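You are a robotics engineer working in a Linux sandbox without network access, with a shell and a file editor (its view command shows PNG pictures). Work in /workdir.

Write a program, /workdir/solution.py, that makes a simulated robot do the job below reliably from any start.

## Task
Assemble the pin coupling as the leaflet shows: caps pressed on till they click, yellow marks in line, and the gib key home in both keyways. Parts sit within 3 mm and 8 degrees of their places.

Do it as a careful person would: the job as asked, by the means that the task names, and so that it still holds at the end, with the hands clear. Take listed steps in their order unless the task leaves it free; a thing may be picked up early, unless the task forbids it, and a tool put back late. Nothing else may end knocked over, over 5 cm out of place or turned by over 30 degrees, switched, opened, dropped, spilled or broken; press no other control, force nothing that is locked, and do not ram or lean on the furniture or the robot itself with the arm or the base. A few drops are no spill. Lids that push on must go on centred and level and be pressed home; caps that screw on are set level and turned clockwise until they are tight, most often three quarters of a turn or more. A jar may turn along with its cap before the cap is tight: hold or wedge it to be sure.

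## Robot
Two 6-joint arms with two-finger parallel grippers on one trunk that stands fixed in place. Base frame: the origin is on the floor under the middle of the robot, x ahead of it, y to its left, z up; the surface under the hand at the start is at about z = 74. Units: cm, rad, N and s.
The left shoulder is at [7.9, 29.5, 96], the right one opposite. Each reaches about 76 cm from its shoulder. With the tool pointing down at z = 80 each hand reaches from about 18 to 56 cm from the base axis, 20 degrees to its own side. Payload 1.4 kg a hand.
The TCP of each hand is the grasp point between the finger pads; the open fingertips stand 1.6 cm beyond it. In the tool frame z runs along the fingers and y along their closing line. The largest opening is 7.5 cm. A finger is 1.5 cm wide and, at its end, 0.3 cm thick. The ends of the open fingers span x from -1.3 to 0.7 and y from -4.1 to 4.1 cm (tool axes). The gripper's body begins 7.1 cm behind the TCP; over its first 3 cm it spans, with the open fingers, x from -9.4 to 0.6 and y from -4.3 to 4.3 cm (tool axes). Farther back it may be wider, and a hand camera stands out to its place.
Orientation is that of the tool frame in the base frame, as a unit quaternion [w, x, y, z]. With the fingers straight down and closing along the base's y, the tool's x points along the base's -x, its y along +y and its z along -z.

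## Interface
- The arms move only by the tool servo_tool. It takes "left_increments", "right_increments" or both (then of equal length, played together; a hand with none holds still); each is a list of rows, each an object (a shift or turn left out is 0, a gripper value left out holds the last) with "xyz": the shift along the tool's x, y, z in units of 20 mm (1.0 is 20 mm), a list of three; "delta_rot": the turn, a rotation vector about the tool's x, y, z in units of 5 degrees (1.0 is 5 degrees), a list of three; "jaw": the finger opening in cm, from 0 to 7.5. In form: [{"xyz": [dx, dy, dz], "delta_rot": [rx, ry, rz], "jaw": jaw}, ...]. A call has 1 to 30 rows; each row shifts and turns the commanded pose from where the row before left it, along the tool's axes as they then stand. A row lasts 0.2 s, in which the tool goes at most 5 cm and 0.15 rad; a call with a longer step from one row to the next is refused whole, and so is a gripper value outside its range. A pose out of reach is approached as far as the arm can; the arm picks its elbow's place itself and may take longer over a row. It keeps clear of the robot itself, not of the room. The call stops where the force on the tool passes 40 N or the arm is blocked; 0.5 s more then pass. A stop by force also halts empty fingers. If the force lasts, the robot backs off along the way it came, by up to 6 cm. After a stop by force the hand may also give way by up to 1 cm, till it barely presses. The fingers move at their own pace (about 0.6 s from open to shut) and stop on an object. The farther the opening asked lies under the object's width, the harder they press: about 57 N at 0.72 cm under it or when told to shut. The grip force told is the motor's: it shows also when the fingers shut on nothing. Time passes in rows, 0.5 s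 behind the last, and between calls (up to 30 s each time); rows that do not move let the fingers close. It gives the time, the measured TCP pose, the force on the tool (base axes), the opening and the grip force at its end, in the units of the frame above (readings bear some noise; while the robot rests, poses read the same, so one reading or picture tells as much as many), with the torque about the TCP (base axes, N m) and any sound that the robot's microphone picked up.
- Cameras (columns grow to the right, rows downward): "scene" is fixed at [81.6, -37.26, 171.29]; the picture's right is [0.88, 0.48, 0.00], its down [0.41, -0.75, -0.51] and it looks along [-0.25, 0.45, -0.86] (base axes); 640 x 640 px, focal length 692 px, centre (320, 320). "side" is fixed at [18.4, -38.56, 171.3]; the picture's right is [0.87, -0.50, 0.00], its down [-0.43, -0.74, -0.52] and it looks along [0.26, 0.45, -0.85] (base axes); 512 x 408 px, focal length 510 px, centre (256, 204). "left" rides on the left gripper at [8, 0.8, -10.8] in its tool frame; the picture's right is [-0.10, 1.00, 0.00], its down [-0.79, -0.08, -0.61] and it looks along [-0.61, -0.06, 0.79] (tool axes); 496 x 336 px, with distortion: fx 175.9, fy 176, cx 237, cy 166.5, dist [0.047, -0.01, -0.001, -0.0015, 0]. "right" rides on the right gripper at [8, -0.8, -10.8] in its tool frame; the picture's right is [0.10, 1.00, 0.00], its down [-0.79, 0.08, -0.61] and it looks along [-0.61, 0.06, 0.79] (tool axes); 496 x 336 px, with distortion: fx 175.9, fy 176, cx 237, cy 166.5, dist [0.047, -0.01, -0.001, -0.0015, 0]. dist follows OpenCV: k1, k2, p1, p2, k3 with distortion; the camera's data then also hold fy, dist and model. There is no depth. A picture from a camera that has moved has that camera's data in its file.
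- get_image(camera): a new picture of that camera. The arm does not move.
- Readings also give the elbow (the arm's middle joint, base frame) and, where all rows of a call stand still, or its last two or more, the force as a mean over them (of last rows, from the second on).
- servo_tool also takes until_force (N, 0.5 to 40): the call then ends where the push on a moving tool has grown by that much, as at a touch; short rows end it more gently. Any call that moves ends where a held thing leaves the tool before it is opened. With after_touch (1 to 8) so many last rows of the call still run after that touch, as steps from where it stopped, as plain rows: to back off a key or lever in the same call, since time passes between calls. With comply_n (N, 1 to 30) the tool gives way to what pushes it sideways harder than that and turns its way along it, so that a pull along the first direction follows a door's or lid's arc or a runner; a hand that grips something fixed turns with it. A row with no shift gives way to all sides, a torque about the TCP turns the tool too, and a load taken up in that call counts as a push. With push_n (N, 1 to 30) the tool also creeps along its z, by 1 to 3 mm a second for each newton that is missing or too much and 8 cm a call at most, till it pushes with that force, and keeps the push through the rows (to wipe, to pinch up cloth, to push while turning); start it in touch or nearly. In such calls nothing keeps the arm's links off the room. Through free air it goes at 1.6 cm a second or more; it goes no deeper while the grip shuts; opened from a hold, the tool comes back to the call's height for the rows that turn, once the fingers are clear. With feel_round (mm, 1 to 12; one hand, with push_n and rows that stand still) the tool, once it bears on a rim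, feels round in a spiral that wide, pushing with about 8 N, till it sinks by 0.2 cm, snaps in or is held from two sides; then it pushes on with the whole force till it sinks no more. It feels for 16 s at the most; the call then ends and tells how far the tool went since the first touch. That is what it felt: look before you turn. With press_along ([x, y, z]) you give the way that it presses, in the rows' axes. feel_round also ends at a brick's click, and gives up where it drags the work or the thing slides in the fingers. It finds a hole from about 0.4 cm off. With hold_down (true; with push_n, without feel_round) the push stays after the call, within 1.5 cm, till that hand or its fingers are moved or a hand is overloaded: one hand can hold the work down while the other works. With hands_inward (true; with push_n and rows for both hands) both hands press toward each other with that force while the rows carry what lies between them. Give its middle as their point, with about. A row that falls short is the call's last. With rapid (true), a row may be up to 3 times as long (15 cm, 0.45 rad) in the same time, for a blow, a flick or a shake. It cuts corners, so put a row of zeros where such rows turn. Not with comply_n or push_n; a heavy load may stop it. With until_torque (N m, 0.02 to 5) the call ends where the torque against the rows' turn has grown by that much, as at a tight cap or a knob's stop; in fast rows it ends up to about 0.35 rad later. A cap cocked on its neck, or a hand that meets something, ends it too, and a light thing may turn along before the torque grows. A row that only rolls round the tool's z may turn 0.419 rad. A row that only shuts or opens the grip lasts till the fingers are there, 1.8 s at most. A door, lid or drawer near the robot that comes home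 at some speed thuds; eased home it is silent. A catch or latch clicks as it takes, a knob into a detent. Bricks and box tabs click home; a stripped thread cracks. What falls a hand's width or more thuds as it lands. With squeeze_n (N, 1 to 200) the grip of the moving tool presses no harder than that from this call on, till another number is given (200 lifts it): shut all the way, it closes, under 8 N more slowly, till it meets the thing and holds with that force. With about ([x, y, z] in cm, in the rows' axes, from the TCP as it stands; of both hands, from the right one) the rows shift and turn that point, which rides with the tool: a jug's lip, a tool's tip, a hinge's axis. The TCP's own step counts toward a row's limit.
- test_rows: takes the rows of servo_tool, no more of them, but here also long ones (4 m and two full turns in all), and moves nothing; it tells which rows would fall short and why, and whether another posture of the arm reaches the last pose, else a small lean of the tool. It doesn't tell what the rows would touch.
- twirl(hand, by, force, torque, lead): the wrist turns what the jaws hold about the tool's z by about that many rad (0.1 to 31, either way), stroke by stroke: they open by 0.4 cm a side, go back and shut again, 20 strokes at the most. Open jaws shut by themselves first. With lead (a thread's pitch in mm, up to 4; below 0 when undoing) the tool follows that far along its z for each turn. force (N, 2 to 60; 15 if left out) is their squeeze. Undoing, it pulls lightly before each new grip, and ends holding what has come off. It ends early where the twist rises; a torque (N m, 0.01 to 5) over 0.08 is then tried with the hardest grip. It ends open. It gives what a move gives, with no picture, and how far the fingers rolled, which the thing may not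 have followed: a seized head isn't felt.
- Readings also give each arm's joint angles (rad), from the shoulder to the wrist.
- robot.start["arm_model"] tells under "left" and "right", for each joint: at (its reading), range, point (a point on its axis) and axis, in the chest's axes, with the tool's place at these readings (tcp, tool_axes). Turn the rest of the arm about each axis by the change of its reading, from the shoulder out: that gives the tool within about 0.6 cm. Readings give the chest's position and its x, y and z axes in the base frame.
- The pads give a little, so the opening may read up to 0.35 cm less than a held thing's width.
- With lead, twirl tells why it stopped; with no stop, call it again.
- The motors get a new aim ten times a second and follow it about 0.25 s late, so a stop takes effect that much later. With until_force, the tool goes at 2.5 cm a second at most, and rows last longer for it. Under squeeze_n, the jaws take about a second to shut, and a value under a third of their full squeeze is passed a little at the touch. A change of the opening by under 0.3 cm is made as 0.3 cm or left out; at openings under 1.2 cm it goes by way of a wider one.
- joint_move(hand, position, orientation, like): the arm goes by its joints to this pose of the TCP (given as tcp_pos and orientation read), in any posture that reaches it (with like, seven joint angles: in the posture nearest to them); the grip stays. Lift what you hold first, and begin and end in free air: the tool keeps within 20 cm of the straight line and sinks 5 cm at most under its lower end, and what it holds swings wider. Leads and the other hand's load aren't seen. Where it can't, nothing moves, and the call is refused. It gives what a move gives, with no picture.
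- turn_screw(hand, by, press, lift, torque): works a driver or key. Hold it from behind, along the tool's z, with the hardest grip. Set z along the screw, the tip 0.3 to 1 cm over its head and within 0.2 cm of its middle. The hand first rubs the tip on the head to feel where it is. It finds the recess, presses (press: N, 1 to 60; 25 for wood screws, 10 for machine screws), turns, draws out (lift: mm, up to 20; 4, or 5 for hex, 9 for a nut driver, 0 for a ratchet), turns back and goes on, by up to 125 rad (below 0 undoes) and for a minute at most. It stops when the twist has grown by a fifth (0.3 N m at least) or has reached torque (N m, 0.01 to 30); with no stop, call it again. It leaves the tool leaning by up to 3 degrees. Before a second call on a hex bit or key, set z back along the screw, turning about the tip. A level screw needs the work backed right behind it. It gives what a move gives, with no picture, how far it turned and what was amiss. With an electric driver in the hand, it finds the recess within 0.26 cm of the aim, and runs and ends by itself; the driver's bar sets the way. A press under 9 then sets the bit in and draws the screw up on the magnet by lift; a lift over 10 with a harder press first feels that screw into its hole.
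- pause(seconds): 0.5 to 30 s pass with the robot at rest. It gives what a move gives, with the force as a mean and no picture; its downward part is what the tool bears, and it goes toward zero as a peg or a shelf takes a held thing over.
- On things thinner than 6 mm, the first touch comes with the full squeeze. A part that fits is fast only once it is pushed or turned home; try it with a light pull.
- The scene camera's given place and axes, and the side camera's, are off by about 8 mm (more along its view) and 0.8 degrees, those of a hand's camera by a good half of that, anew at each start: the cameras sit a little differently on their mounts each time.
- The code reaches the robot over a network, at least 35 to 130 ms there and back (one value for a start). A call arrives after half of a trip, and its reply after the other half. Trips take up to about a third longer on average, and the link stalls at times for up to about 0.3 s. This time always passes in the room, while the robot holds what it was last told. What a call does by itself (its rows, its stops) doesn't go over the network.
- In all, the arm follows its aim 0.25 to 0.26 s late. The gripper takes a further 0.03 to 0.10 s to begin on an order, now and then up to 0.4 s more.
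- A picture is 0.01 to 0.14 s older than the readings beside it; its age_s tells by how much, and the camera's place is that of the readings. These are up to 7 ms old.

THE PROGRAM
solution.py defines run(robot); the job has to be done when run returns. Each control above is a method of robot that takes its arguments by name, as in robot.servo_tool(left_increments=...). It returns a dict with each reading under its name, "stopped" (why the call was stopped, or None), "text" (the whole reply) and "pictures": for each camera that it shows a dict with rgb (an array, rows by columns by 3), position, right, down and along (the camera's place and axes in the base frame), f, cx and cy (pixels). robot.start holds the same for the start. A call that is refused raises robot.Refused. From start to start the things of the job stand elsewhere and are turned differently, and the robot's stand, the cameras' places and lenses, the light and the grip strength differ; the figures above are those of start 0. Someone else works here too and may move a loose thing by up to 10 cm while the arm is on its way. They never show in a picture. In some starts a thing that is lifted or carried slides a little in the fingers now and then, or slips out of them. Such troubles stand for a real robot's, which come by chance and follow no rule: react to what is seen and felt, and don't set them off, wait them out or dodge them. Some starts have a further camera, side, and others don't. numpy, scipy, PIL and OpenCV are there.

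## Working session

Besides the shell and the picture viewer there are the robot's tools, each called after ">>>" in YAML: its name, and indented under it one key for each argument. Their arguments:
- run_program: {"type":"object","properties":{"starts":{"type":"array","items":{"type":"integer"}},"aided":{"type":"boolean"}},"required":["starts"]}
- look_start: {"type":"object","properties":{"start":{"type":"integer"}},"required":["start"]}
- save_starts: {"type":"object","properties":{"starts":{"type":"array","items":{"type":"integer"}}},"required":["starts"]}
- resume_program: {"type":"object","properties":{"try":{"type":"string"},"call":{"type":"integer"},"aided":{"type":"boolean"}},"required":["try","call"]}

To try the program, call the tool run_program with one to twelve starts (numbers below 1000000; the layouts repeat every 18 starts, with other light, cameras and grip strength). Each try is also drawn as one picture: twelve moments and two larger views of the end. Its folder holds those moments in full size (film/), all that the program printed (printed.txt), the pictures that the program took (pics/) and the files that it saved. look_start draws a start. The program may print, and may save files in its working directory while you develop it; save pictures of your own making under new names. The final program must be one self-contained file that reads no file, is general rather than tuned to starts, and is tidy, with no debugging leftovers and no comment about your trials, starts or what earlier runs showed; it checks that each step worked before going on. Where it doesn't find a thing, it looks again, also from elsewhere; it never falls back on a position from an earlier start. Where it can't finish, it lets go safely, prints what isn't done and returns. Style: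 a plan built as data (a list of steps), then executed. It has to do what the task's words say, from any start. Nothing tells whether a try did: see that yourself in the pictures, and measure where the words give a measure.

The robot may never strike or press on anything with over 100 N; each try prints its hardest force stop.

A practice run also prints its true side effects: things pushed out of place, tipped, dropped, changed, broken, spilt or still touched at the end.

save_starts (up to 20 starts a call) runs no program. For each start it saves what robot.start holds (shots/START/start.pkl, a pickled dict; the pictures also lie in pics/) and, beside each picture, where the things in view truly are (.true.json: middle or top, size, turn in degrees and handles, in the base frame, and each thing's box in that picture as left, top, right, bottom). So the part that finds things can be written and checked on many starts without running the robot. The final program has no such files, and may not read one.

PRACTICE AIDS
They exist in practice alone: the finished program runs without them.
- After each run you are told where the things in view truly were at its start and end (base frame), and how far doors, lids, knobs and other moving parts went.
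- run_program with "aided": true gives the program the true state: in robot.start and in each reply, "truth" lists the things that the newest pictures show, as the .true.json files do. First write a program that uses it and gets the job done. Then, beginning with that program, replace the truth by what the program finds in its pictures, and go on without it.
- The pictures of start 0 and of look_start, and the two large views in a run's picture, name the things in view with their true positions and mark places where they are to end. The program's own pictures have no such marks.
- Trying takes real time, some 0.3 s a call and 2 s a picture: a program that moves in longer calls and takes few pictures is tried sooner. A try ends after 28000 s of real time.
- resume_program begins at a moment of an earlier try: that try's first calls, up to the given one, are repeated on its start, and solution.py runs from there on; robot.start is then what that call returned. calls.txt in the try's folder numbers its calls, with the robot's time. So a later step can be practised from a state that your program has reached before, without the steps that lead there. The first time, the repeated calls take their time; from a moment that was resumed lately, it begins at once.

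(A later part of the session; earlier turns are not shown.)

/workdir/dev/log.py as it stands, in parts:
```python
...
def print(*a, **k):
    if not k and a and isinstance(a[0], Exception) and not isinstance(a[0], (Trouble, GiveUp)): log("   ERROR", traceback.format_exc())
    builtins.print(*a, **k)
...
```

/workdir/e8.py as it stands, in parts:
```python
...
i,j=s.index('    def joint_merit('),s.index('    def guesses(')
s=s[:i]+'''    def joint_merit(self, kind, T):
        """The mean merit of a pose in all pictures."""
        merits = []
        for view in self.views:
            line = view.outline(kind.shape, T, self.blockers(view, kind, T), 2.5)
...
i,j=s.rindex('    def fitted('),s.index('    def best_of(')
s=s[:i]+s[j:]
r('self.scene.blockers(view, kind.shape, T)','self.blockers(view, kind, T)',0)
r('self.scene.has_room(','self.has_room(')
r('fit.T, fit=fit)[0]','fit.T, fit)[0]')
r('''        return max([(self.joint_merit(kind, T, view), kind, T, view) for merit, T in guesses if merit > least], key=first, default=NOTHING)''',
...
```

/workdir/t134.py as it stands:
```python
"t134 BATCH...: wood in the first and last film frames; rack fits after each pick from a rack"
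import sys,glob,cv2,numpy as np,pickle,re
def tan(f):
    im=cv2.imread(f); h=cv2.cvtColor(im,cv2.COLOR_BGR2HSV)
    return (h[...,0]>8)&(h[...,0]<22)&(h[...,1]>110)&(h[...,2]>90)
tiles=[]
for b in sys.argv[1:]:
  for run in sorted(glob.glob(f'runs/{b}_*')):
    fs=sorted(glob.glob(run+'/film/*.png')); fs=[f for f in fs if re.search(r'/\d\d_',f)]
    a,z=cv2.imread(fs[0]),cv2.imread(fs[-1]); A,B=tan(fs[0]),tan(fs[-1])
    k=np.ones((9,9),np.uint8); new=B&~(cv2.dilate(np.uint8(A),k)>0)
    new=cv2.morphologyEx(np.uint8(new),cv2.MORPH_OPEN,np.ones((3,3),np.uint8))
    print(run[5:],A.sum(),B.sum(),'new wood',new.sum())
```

```bash
cd /workdir && ls runs/030_start205 runs/030_start205/film | head -30; python3 t134.py 030 2>&1 | tail -14 | cut -c1-200; cat p/88_work.py
```

```text
runs/030_start205:
calls.txt
film
film.png
pics
printed.txt
solution.py

runs/030_start205/film:
00_0s.png
01_37s.png
02_95s.png
03_137s.png
04_197s.png
05_271s.png
06_345s.png
07_480s.png
08_658s.png
09_791s.png
10_880s.png
11_963s.png
030_start196 2093 2156 new wood 0
030_start197 6840 8944 new wood 889
030_start198 1822 1843 new wood 0
030_start199 1757 1712 new wood 0
030_start200 1749 1872 new wood 16
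030_start201 2484 2462 new wood 0
030_start202 1134 1248 new wood 308
030_start203 1368 1601 new wood 77
030_start204 2414 2502 new wood 91
030_start205 1414 1336 new wood 84
030_start206 1278 1523 new wood 43
030_start207 2225 2278 new wood 71


# ---------------------------------------------------------------- taking parts and putting them in

LINED_UP = 0.1        # how far beside its seat a part may stand before it is pushed in
HOME = 0.25           # and how far from its place when it is in
LONGEST_FALL = 2.0    # of a part that is put on the table with the fingertips under it
PRESS_FORCE = 12.0
TRIES = 16


def centred(hold, grip):
    """A part's pose in the tool frame once the pads have squared and centred it."""
    R = turn(np.cross(grip[:3, 2], unit(grip[:3, 2] * (Y if hold.endwise else 1 - Y)))) @ grip[:3, :3]
    if hold in KEY.holds:
        face = R[:, abs(R[1]).argmax()]
        R = turn(np.cross(face, np.sign(face[1]) * Y)) @ R
    return pose(carry(grip, hold.pinch) * (1, 0, 1) - R @ hold.pinch, R)


def offset(thing, seat):
    """Where a part's foot stands in a seat's frame."""
    return carry(inv(seat.T), thing.T[:3, 3])


def turn_in(thing, seat):
    return azimuth((inv(seat.T) @ thing.T)[:3, 0])


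def has_caught(thing, seat):
    beside = 0.7 if thing.kind.keyed and not seat.lean else 0.9
    return is_upright(thing.T) and -0.8 < offset(thing, seat)[2] < seat.bite and norm(offset(thing, seat)[:2]) < beside


def is_aligned(thing, seat):
    return not thing.kind.keyed or abs(turn_in(thing, seat)) < rad(6)


class Worker:
    def __init__(self, robot):
        self.scene = Scene(robot)
        self.motion = Motion(robot, self.scene)
        self.lookout = Lookout(self.scene, self.motion)
        self.attempt = None     # the hand at work and the pose that it is to go to

    # ---- taking

    def reach_for(self, thing, stance):
        """Brings the open fingers round a part, looking at it on the way."""
        hand, motion = stance.hand, self.motion

        def tool(height=0.0):
            return steadied(hand, shifted(stance.tool(thing.T), height * Z), Z)

        self.attempt = hand, tool()
        motion.travel(hand, hover_of(hand, tool(), stance.lift), tool(), max(stance.opening, stance.grip.hold.width + 2))
        self.lookout.confirm(hand, thing, 0.6 if is_upright(thing.T) else 0.25)
        motion.line(hand, hover_of(hand, tool(), stance.lift - 0.6), jaw=stance.opening)
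        self.lookout.confirm(hand, thing)
        motion.lower(hand, tool(0.3), TOUCH_FORCE + 6, step=0.5)
        hand.idle = hand.force
        for share in (1.0, 0.8, 0.7, 0.7):
            self.scene.look(hand.name, thing)
            miss = (tool() - hand.T)[:3, 3] * (1, 1, not hand.bears())
            if norm(miss[:2]) < 0.2 and abs(miss[2]) < 0.12:
                break
            motion.line(hand, pose(hand.T[:3, 3] + share * miss, tool()[:3, :3]), until_force=TOUCH_FORCE + 6)
        spare = fingertips(tool()) - carry(thing.T, thing.kind.shape.corners)[:, 2].min()
        if 0 < spare < 0.2 and not thing.depth and not hand.bears():
            motion.lower(hand, tool(-0.8), TOUCH_FORCE - 2, step=0.15)
        return norm((hand.T - tool())[:3, 3]) < 0.6

    def grasp(self, thing, stance):
        hand, hold, kind = stance.hand, stance.grip.hold, thing.kind
        if self.reach_for(thing, stance):
            hand.idle = hand.force
            self.motion.jaw(hand, 0, squeeze_n=kind.squeeze)
        if not -kind.give < hand.width - hold.width < 0.12:
            self.motion.jaw(hand, stance.opening)
            self.motion.rise(hand, 1.0, stance.lift)
            thing.checked = False
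            if thing.depth:
                self.scene.lose(thing)
            raise Trouble(f"the fingers missed the {kind.name}")
        thing.rebase(stance.variant)
        slip = (0.08, 1.5) if is_upright(thing.T) else (0.15, 4.0)
        spin = 0.5 + deg(math.sqrt(thing.doubt(hand)[5, 5])) * (kind is not KEY)
        thing.reset(centred(hold, inv(hand.T) @ thing.T), spread_of(0.02, 0.02, 0.02, 0.3, 0.3, spin), hand)
        hand.held, hand.hold, thing.state = thing, hold, "held"
        hand.allow_slip(*slip, 0.05 + 0.05 * hold.width)

    def lift(self, thing, stance):
        """Lifts a gripped part. If it binds in its rack and takes that along, both are set down again."""
        hand, start, racks = stance.hand, stance.hand.T, self.scene.racks_under(thing) if thing.depth else []
        self.motion.rise(hand, thing.depth + 0.4, thing.depth + 2, thing.T[:3, 2] if thing.depth else Z)
        for rack in racks:
            rack.loosen(level_spread(rack.T, 0.15, 0.8, 0, 0))
        view = self.scene.look(hand.name, thing)
        if any(rack not in view.seen or view.seen[rack].rate < SURE_RATE for rack in racks):
            self.motion.lower(hand, shifted(start, -0.3 * Z), TOUCH_FORCE + 6)
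            self.scene.lose(thing, racks)
            hand.held = None
            self.motion.jaw(hand, stance.opening)
            self.motion.rise(hand, 1.0, stance.lift)
            raise Trouble(f"the {thing.kind.name} binds in its rack")

    # ---- putting in

    def observe(self, hand, seat, thing):
        """Looks at a part and its seat with the hand's own camera and, at a seat with a rim, with the other's."""
        if hand.held:
            hand.allow_slip(0.015, 0.3)
        stack = [seat.parent] + self.scene.on(seat.parent) * (seat.parent.kind is PIN) if seat.parent else []
        return [self.scene.look(watcher.name, *stack, thing) for watcher in [hand] + [self.motion.other(hand)] * bool(seat.rims)]

    def line_up(self, hand, seat, tool, rim):
        """Comes down to just over a rim, looking after each step."""
        for height in [1.0] * bool(norm(offset(hand.held, seat)[:2]) > 0.4) + [0.55, 0.5, 0.45]:
            self.motion.line(hand, tool(rim + height), until_force=TOUCH_FORCE + 6)
            self.observe(hand, seat, hand.held)
            if height < 1 and norm(offset(hand.held, seat)[:2]) < LINED_UP:
                break

    def push(self, hand, seat, force, **options):
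        self.motion.press(hand, force, seat.T[:3, 2], **options)
        hand.allow_slip(0.05, 1)
        self.observe(hand, seat, hand.held)

    def insert(self, hand, seat, tool, feel):
        """Lowers the held part into a seat, feeling round on a rim if asked to. Returns whether it has caught."""
        thing, last_rim = hand.held, min(seat.rims, default=0.0)
        for rim in seat.rims:
            self.line_up(hand, seat, tool, rim)
        hand.idle = hand.force
        if seat.parent in self.scene.all(BASE, PIN, UPPER):
            self.scene.begun = [(thing.kind, seat)]
        for force in (TOUCH_FORCE, TOUCH_FORCE + 5):
            self.motion.lower(hand, tool(-1.0), force, up=seat.over(1)[:3, 3] - seat.T[:3, 3])
            hand.allow_slip(0.05, 1)
            self.observe(hand, seat, thing)
            height = (thing.T - seat.T)[2, 3]
            if height < max(seat.bite, HOME) or abs(height - last_rim) < 0.15:
                break
        if seat.rims and height > seat.bite - 0.15 * seat.clicks and (feel or height < last_rim - 0.15):
            self.push(hand, seat, PRESS_FORCE, feel_round=3)
        return has_caught(thing, seat) or not seat.rims

    def press_home(self, hand, seat):
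        """Presses the held part on if it needs that."""
        for more in (0, 5) if seat.force or (seat.rims and offset(hand.held, seat)[2] > HOME / 2) else ():
            self.push(hand, seat, max(seat.force, PRESS_FORCE) + more)
            if self.motion.clicked if seat.clicks else offset(hand.held, seat)[2] < HOME / 2:
                break

    def stance_at(self, hand, seat):
        """How a hand can have its part in a seat or, failing that, deep enough to let go of it."""
        grip, most = Grip(hand.hold, hand.held.local), seat.bite - 0.1 if seat.rims else LONGEST_FALL
        for care, short in [(care, 0.0) for care in CARES] + [(CARES[-1], most / 2), (CARES[-1], most)]:
            stance = Planner(self.scene, hand.held, care).put(hand, grip, seat, short)
            if stance:
                return stance
        raise Trouble(f"no room to put the {hand.held.kind.name} in as it is held")

    def put(self, hand, seat):
        """Takes the held part to a seat and leaves it there."""
        thing, motion, pushes = hand.held, self.motion, 0

        def tool(height):
            return steadied(hand, seat.over(height) @ stance.variant @ inv(thing.local), thing.local[:3, 3])

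        for _ in range(5):
            stance = self.stance_at(hand, seat)
            self.attempt = hand, tool(0)
            motion.travel(hand, hover_of(hand, tool(0), stance.lift), tool(0))
            if seat.rims:
                self.lookout.watch(hand, tool(min(seat.rims)), tool(0))
            self.observe(hand, seat, thing)
            if norm(twist_of(inv(stance.grip.local) @ thing.local) * (1, 1, 1, 3, 3, 0)) > 0.5:
                continue
            if self.insert(hand, seat, tool, feel=pushes > 0):
                if TILTS[0] - rad(4) < tilt_of(hand.T) < STEEPEST:
                    self.press_home(hand, seat)
                return self.let_go(hand, seat, stance)
            height, pushes = offset(thing, seat)[2], pushes + 1
            motion.rise(hand, seat.depth + 0.4 - height, max(stance.lift - height, 1.0))
            hand.allow_slip(0.05, 1, 0.1)
            if pushes == 2:
                self.scene.shunned.append(self.attempt)
            elif pushes > 2:
                break
        raise Trouble(f"the {thing.kind.name} doesn't go in")

    def let_go(self, hand, seat, stance):
        """Opens the fingers, lifts them clear and looks whether the part has stayed."""
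        thing, place = hand.held, seat.turned(turn_in(hand.held, seat))
        if not seat.rims:
            place.local = shifted(place.local, (thing.T - place.T)[:3, 3] * (1, 1, 0))
        if seat.lean:
            self.motion.line(hand, place.leant(0.85).over(0.15) @ inv(thing.local), partly=True, until_force=TOUCH_FORCE + 6)
        hand.held, thing.state = None, "loose"
        self.settle(thing, place.leant())
        if seat.parent in self.scene.all(*RACKS):
            seat.parent.loosen(level_spread(seat.parent.T, 0.1, 0.5, 0, 0))
        if seat.parent in self.scene.all(PIN):
            seat.parent.loosen(spread_of(0.01, 0.01, 0, PIN.wobble, PIN.wobble, 0))
        self.motion.jaw(hand, stance.opening)
        self.motion.rise(hand, 1.0, stance.lift)
        thing.checked = place.T[2, 2] > 0.99 and (bool(place.rims) or 0 in thing.kind.rests)
        if thing.checked and not self.has_stayed(hand, thing, place):
            self.scene.lose(thing)
            raise Trouble(f"the {thing.kind.name} hasn't stayed in its place")
        if thing.checked and thing.kind is SHAFT:
            self.lookout.find_keyway(thing)

    def settle(self, thing, place):
        """Takes a part to be at rest in a place."""
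        room = deg(place.lean) / 6
        spread = level_spread(place.T, 0.03 * (1 + room) if place.rims else 0.5, 2 + room, thing.kind.wobble + room, 0.12)
        thing.reset(place.local, spread, place.parent)
        thing.depth = place.depth

    def has_stayed(self, hand, thing, place):
        """Whether a part shows in its place from two sides."""
        own, *others = views = self.observe(hand, place, thing)
        merit = self.judge(views, thing, place)
        if merit > CLEAR_MERIT and all(Search(self.scene, [view], thing).worth()[0] > GOOD_MERIT for view in others):
            return True
        for viewer in islice(self.lookout.circle(thing, thing.middle, azimuth(thing.middle - own.eye)), 2):
            merit = self.judge([self.scene.look(viewer.name, thing)], thing, place)
            if merit > CLEAR_MERIT:
                break
        return merit > DOUBTFUL_MERIT

    def judge(self, views, thing, place):
        """How well some pictures bear out a part in its place, or else leaning, higher up or turned; it is taken to be there."""
        search = Search(self.scene, views, thing)
        merit = search.worth()[0]
        others = place.leanings() + (place.heights() if merit < SURE_MERIT else [])
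        others += [place.turned(quarter * math.pi / 2) for quarter in (1, 2, 3) if thing.kind.mark]
        rival, other = search.best_of(thing.kind, others)
        if rival > max(merit + 0.15, CLEAR_MERIT):
            self.settle(thing, other)
            return rival
        return merit

    def set_down(self, hand):
        """Stands or lays the held part where there is room for it."""
        planner, grip = Planner(self.scene, hand.held), Grip(hand.hold, hand.held.local)
        on_table = [place for place in planner.stands(anyhow=True) if not place.rims]
        for places, short in ((planner.stands(), 0.0), (planner.beds(), 0.0), (on_table + planner.beds(), LONGEST_FALL)):
            for place in places:
                stance = planner.put(hand, grip, place, short)
                if stance and self.scene.failures(hand, stance.tool(place.T)) < 0.5:
                    return self.put(hand, place)
        raise GiveUp(f"no place for the {hand.held.kind.name}")

    # ---- whole steps

    def choose(self, kind, seat):
        """A loose part of a kind and its route to a seat. One that lies goes first, while there is most room."""
        scene = self.scene
        self.lookout.check(kind)

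        def rank(choice):
            care, thing = choice
            return scene.doubts(thing), care == CARES[-1], is_upright(thing.T), -care, norm(thing.middle - seat.T[:3, 3])

        for care, thing in sorted(product(CARES, [thing for thing in scene.all(kind) if thing.state == "loose"]), key=rank):
            if not thing.turn_known and is_upright(thing.T):
                self.lookout.find_keyway(thing)
            route = Planner(self.scene, thing, care).route(seat)
            if route.pick:
                return thing, route
        return None, None

    def bring(self, thing, route):
        self.grasp(thing, route.pick)
        self.lift(thing, route.pick)
        self.put(route.pick.hand, route.seat)

    def press_again(self, thing, seat):
        """Grips a part that has caught in its seat anew, with the soft wrist right over it, and presses it on.
        A cap is gripped high, so that the buffer takes none of the push."""
        def drawback(pick):
            return pick.cost + 5 * overhang(pick.tool(thing.T)) - 20 * seat.clicks * fingertips(pick.tool(thing.T))

        planner = Planner(self.scene, thing, 0.5)
        picks = sorted(planner.picks(thing.T, thing.depth), key=drawback)
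        stance = next((pick for pick in picks if planner.put(pick.hand, pick.grip, seat)), None)
        if not stance:
            raise Trouble(f"no room to press the {thing.kind.name} on")
        self.grasp(thing, stance)
        self.scene.shunned.append(self.attempt)
        self.press_home(stance.hand, replace(seat, force=max(seat.force, PRESS_FORCE)))
        self.let_go(stance.hand, seat, replace(stance, lift=max(stance.lift, seat.depth + 1.2)))

    def free_hands(self):
        for hand in self.scene.hands.values():
            if hand.held:
                self.set_down(hand)

    def fit_part(self, kind, seat):
        """Brings a part of a kind home in a seat and returns it."""
        self.motion.clicked, presses, swings = False, 0, [0.0, 0.5, -0.5]
        self.scene.shunned, self.scene.begun, self.scene.empty = [], [], []
        for _ in range(TRIES):
            try:
                self.attempt = None
                self.free_hands()
                self.lookout.seek_lost()
                thing = next((thing for thing in self.scene.all(kind) if has_caught(thing, seat)), None)
                if thing and not thing.turn_known:
                    self.lookout.find_keyway(thing)
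                if thing and is_aligned(thing, seat):
                    if norm(offset(thing, seat)) < HOME and (not seat.clicks or self.motion.clicked or presses > 7):
                        thing.state = "seated"
                        thing.attach(seat.parent)
                        return thing
                    presses += 1
                    self.press_again(thing, seat)
                    continue
                thing, route = self.choose(kind, seat)
                if thing and (self.scene.doubts(thing) + len(swings) < 5 or not swings):
                    self.bring(thing, route)
                elif swings:
                    self.lookout.survey(swings.pop(0))
                else:
                    raise GiveUp(f"no {kind.name} can be found or reached")
            except GiveUp:
                raise
            except Exception as trouble:
                print(trouble)
                self.scene.shunned += [self.attempt] * bool(self.attempt)
        raise GiveUp(f"the {kind.name} could not be put in")

    def stand_down(self):
        """Lets go of what is held, over the table if there is no better place, and draws both hands back."""
        for action in (self.free_hands, self.free_hands, self.lay_down, self.motion.park_both):
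            try:
                action()
            except (Trouble, GiveUp) as trouble:
                print(trouble)

    def lay_down(self):
        for hand in self.scene.hands.values():
            if hand.held:
                self.motion.lower(hand, shifted(hand.T, (TABLE - fingertips(hand.T)) * Z), TOUCH_FORCE, step=0.5)
                self.scene.forget(hand.held)
                hand.held = None
                self.motion.jaw(hand, hand.width + 1.5)
                self.motion.rise(hand, 4.0, 6.0)
```

View /workdir/runs/030_start205/film.png

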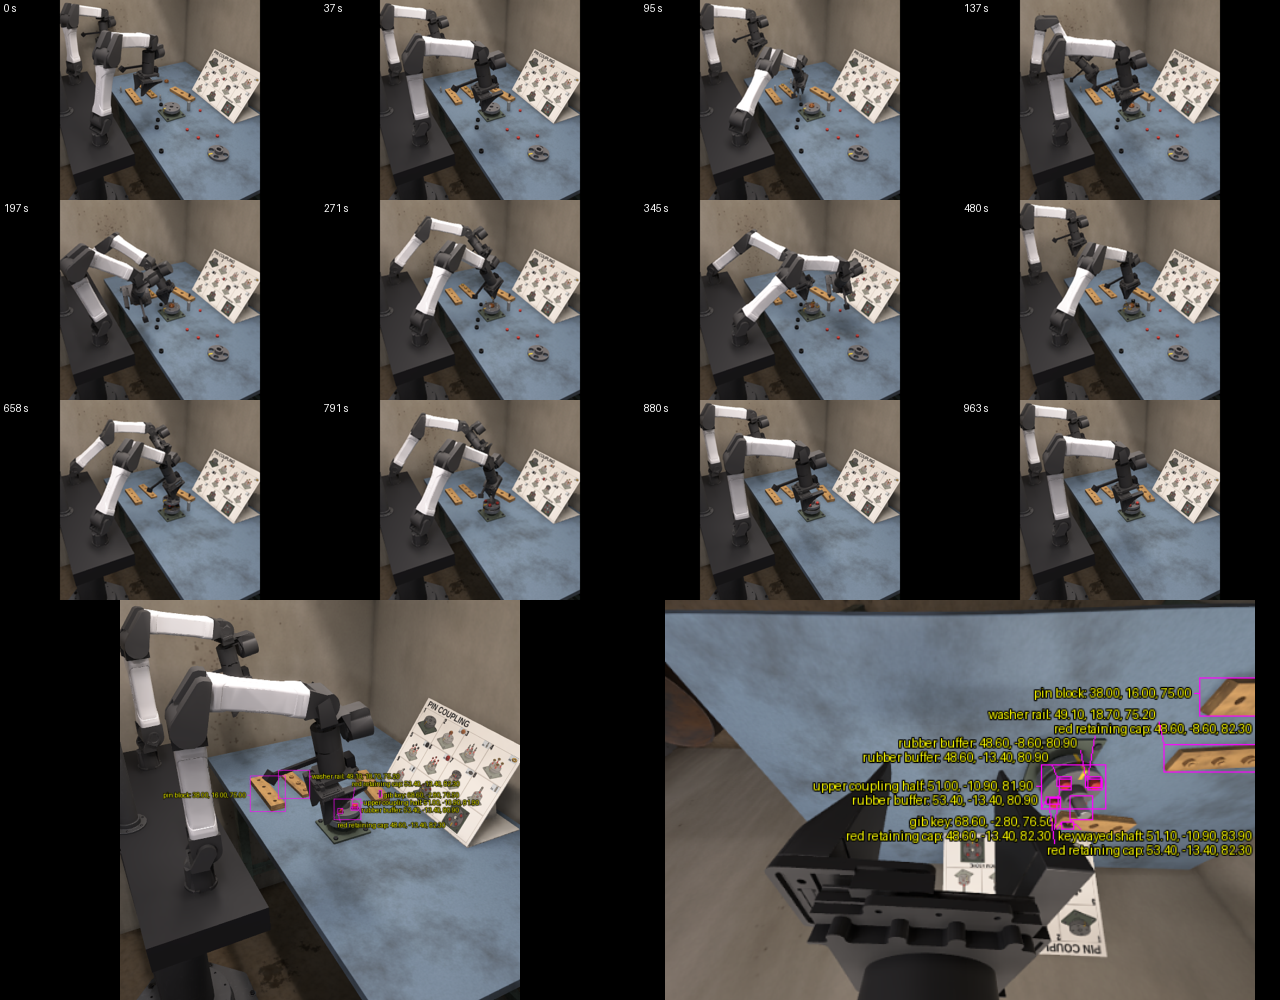

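View /workdir/runs/030_start207/film.png

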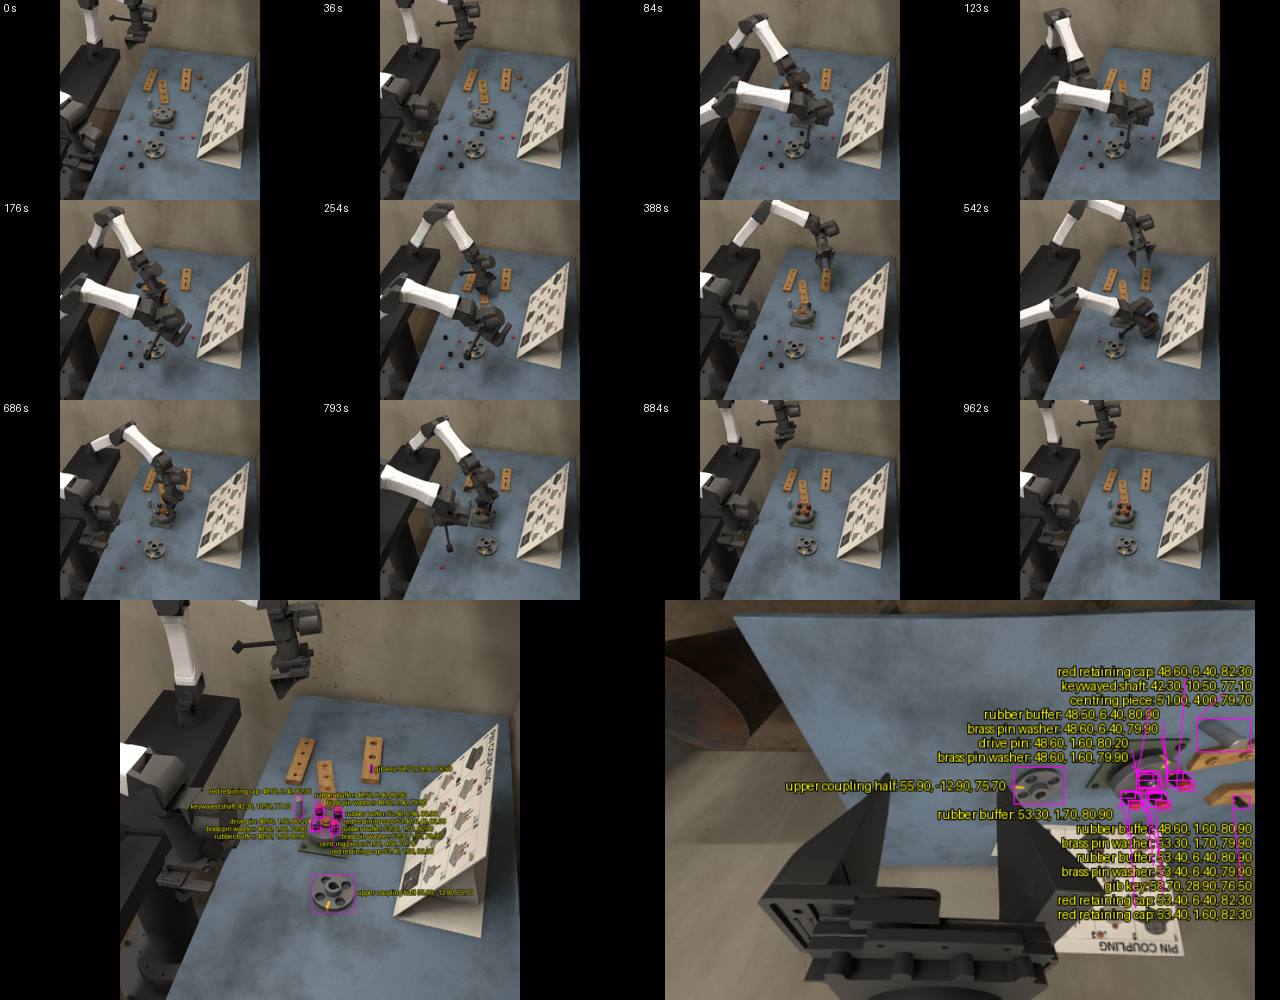

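```bash
cd /workdir && cat > t147.py <<'E'
import glob,cv2,numpy as np
def pics(s,cam): return sorted(glob.glob(f'runs/030_start{s}/pics/*_{cam}.png'),key=lambda p:int(p.split('/')[-1].split('_')[0]))
rows=[]
for s in (207,205):
    sc=pics(s,'scene'); print(s,[p.split('/')[-1] for p in sc[-6:]],len(pics(s,'side')))
    a=cv2.imread(sc[0]); b=cv2.imread(sc[-1])
    rows.append(np.hstack([cv2.resize(i[120:520,120:520],None,fx=2,fy=2,interpolation=cv2.INTER_CUBIC) for i in (a,b)]))
cv2.imwrite('o147.png',np.vstack(rows))
E
python3 t147.py; grep -n -i -E "thud|click|left the|slid" runs/030_start207/calls.txt | cut -c1-220 | tail -8; tail -75 runs/030_start207/calls.txt | cut -c1-110 | head -30; cat p/84_lookout.py
```

```text
207 ['032_scene.png', '662_scene.png', '721_scene.png', '845_scene.png', '873_scene.png', '901_scene.png'] 7
205 ['033_scene.png', '733_scene.png', '798_scene.png', '826_scene.png', '854_scene.png', '882_scene.png'] 7
777 861.9 s get_image
778 863.6 s servo_tool
779 863.7 s get_image
780 867.0 s servo_tool
781 867.1 s get_image
782 869.4 s servo_tool
783 869.5 s get_image
784 871.8 s servo_tool
785 872.0 s get_image
786 874.0 s servo_tool
787 874.1 s get_image
788 876.3 s servo_tool
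789 876.4 s get_image
790 878.3 s servo_tool
791 878.4 s get_image
792 880.5 s servo_tool
793 883.4 s servo_tool
794 883.5 s get_image
795 883.9 s get_image
796 891.5 s servo_tool
797 891.6 s get_image
798 893.9 s servo_tool
799 894.0 s get_image
800 896.4 s servo_tool
801 896.5 s get_image
802 898.4 s servo_tool
803 898.5 s get_image
804 900.6 s servo_tool
805 900.7 s get_image
806 902.6 s servo_tool


# ---------------------------------------------------------------- looking round

SURVEY = ((0, 0), (10, 18), (8, 40), (-8, 40), (-10, 20), (-24, 18))     # from the lower half, to each hand's own side
WIDE = ((50, 27), (42, 30), (60, 25), (35, 34), (70, 24))     # a camera's dip in degrees and its distance
CLOSE = ((50, 16), (40, 18), (60, 17), (45, 21), (72, 18), (60, 23), (32, 24))
CAMERA_DIP = rad(52.4)     # of a hand's camera with the fingers straight down
SURE_RATE = 0.55
LEAST_EXPOSURE = 0.4     # of a part in a picture that is to tell whether it is there


def way_of(bearing, dip):
    return np.array([math.cos(bearing) * math.cos(dip), math.sin(bearing) * math.cos(dip), -math.sin(dip)])


def looking_at(hand, point, bearing, dip, distance, over, aside):
    """The tool's pose whose camera sees a point along a bearing and dip, that far off the line to the fingers."""
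    R = attitude(bearing + aside, CAMERA_DIP + over - dip)
    return pose(point - distance * way_of(bearing, dip) - R @ hand.camera.local[:3, 3], R)


def viewpoint(room, hand, point, bearing, ways):
    """A free pose from which a hand's camera sees a point along a bearing, or None."""
    for aside, (dip, distance) in product(np.radians([0, 30, -30]), ways):
        T = looking_at(hand, point, bearing, rad(dip), distance, rad(20), aside)
        if hand.leeway_at(angles_of(hand.side, T)) > 0.08 and room.hand_gap(T, 7.5) > 2:
            return T
    return None


class Lookout:
    """Takes the cameras to where they see what is needed."""

    def __init__(self, scene, motion):
        self.scene, self.motion = scene, motion
        self.fixed = [name for name in scene.cameras if name not in scene.hands]

    def first_look(self):
        pictures = self.scene.robot.start["pictures"]
        views = [self.scene.picture(name, pictures[name]) for name in self.fixed + list(self.scene.hands) if name in pictures]
        Search(self.scene, views).find([BASE, UPPER], 2, 9)

    def go(self, hand, T):
        """Takes an empty hand to a viewpoint. Returns whether it got there."""
        if T is None or hand.held:
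            return False
        try:
            self.motion.travel(hand, T, jaw=7.5)
        except Trouble:
            return False
        return True

    @contextmanager
    def album(self):
        """A list for pictures that are kept for a while."""
        kept = []
        try:
            yield kept
        finally:
            for view in kept:
                self.scene.belief.drop(view.frame)

    def search(self, stops, swing=0.0):
        """Looks at some points, each with a hand, and brings the scene up to date."""
        scene = self.scene
        with self.album() as kept:
            kept += [scene.look(name, keep=True) for name in scene.hands if scene.lost]
            scene.lost.clear()
            for hand, point in stops:
                if self.go(hand, viewpoint(Room(scene), hand, point, azimuth(point - root_of(hand.side)) + swing, WIDE)):
                    kept.append(scene.look(hand.name, *scene.near(point, 15), keep=True))
            self.motion.park_both()
            Search(scene, [scene.look(name, *scene.things) for name in self.fixed] + kept).find_all()

    def survey(self, swing=0.0):
        x, y = self.scene.all(BASE)[0].T[:2, 3] if self.scene.all(BASE) else (50, 0)
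        self.search([(hand, np.array([x + dx, y + dy * hand.side, TABLE + 2]))
                     for hand in self.scene.hands.values() for dx, dy in SURVEY], swing)

    def seek_lost(self):
        if self.scene.lost:
            self.search(list(product(self.scene.hands.values(), self.scene.lost)))

    def confirm(self, hand, thing, doubt=0.0):
        """Looks at a part that a hand has come to, and at what stands round it. All may be off by some doubt,
        but what is half hidden is sought more closely, as it is easily mistaken."""
        scene = self.scene
        near = [other for other in scene.near(thing.middle, 9) if other.state == "loose"]

        def exposure(other):
            return other.kind.shape.exposure(other.T, hand.camera.T[:3, 3], scene.placed(other))

        for other in near + scene.racks_under(thing):
            if not other.parent:
                off = doubt * (1 if other.depth or exposure(other) > 0.7 else 0.3)
                other.loosen(level_spread(other.T, off, (20 if other.kind is KEY else 4) * off, 0, 0.1 * off))
        view = scene.look(hand.name, thing, *near)
        rate, least = view.seen[thing].rate if thing in view.seen else 0.0, DOUBTFUL_MERIT if is_upright(thing.T) else GOOD_MERIT
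        if exposure(thing) > LEAST_EXPOSURE and rate < SURE_RATE and Search(scene, [view], thing).worth()[0] < least:
            scene.lose(thing)
            raise Trouble(f"the {thing.kind.name} isn't where it was")
        return view

    def circle(self, thing, point, *bearings):
        """Brings a camera close to a point of a part again and again, along bearings as new as can be. Yields its hand."""
        room, others, taken, places = Room(self.scene), self.scene.placed(thing), list(bearings), []
        for bearing in np.radians(np.arange(0, 360, 30)):
            ways = sorted(CLOSE, key=lambda way: -round(4 * thing.kind.shape.exposure(thing.T, point - way[1] * way_of(bearing, rad(way[0])), others)))
            poses = [(hand, viewpoint(room, hand, point, bearing, ways)) for hand in self.scene.hands.values()]
            places += [(hand, bearing, T, thing.kind.shape.exposure(thing.T, (T @ hand.camera.local)[:3, 3], others))
                       for hand, T in poses if T is not None]

        def worth(place):
            hand, bearing, T, exposure = place
            return exposure * (0.2 + min([1.8] + [abs(wrap(bearing - other)) for other in taken])) - 0.01 * norm((T - hand.T)[:3, 3])

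        while places:
            places.sort(key=worth)
            hand, bearing, T, _ = places.pop()
            if self.go(hand, T):
                taken.append(bearing)
                yield hand

    def inspect(self, thing):
        """Looks closely at a part from three sides and finds anew what it is and how it rests, if it is there."""
        scene, point, found = self.scene, thing.middle, thing
        with self.album() as kept:
            kept += [scene.look(hand.name, keep=True) for hand in islice(self.circle(thing, point), 3)]
            if kept:
                T = thing.T
                scene.forget(thing)
                kinds = [kind for kind in scene.lacks(PARTS) if kind.colour in thing.kind.shows]
                search = Search(scene, kept)
                former = search.refitted(thing.kind, T) if T[2, 2] > 0.99 and thing.kind in kinds else NOTHING
                found = search.explain(search.views[0], search.views[0].pixels(search.centred(thing.kind, point)), kinds, former)
        if found:
            found.checked = True
        else:
            scene.empty.append(point)
        scene.weed()

    def check(self, kind):
        """Inspects the parts of a kind of which it isn't sure how they rest, the likeliest first."""
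        while True:
            things = [thing for thing in self.scene.all(kind) if thing.state == "loose" and not thing.checked]
            if not things:
                return
            self.inspect(max(things, key=lambda thing: thing.merit))

    def find_keyway(self, shaft):
        """Looks at a standing shaft from several sides until its keyway shows clearly."""
        scores = np.zeros(len(TURNS))
        for hand in islice(self.circle(shaft, carry(shaft.T, (0, 0, 5.5))), 5):
            view = self.confirm(hand, shaft, 0.5)
            if shaft in view.seen:
                scores += keyway_scores(view, shaft, self.scene.blockers(view, SHAFT.shape, shaft.T, shaft))
            if scores.max() > scores[abs(wrap(TURNS - TURNS[scores.argmax()])) > rad(25)].max() + 6:
                break
        if not scores.any():
            raise Trouble("the shaft's keyway can't be seen")
        off = wrap(TURNS[scores.argmax()] - azimuth(shaft.T[:3, 0]))
        if not shaft.turn_known or abs(off) > rad(12):
            shaft.rebase(spun(off))
            shaft.loosen(spread_of(0, 0, 0, 0, 0, 5))
        shaft.turn_known = True

    def watch(self, hand, tool, then):
        """Brings the other hand's camera to where it sees the held part from another side, with the tool at a pose."""
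        other, room, part = self.motion.other(hand), Room(self.scene), hand.held
        P, balls = tool @ part.local, balls_at(hand, hand.T, tool, then)
        point = carry(P, part.kind.shape.middle)
        ray = unit(point - (tool @ hand.camera.local)[:3, 3])
        blockers = [(hand.shape, tool), (arm_shape(hand.side, angles_of(hand.side, tool)), pose())] + self.scene.placed(part)

        def worth(eye):
            return part.kind.shape.exposure(P, eye, blockers) * (1.05 - (unit(point - eye) @ ray) ** 2)

        ways = [(worth(point - 22 * way_of(bearing, dip)), bearing, dip)
                for bearing in np.radians(np.arange(0, 360, 15)) for dip in np.radians([20, 32, 45, 60])]
        options = sorted([(score / distance, bearing, dip, distance) for score, bearing, dip in ways
                          for distance in (17, 20, 24, 29, 35)], reverse=True)
        eye, (right, down, along) = other.camera.T[:3, 3], carry(inv(other.camera.T), point)
        blockers.append((other.shape, other.T))
        present = (abs(right) < along and -0.7 * along < down < 0.2 * along) * worth(eye) / norm(point - eye)
        for score, bearing, dip, distance in options:
            if 0.7 * score <= present:
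                return
            for over, aside in np.radians([(12, 35), (12, -35), (24, 0), (24, 25), (24, -25), (0, 42), (0, -42)]):
                T = looking_at(other, point, bearing, dip, distance, over, aside)
                if (other.leeway_at(angles_of(other.side, T)) > 0.08 and balls_gap(balls_at(other, T), balls) > ARM_GAP + 1
                        and fingertips(T) > SAFE_HEIGHT - 1 and room.hand_gap(T, other.width) > TRAVEL_GAP):
                    way = find_way(room, other, hand, T, other.width)
                    if way:
                        self.motion.play(other, way)
                        return
                    break
```

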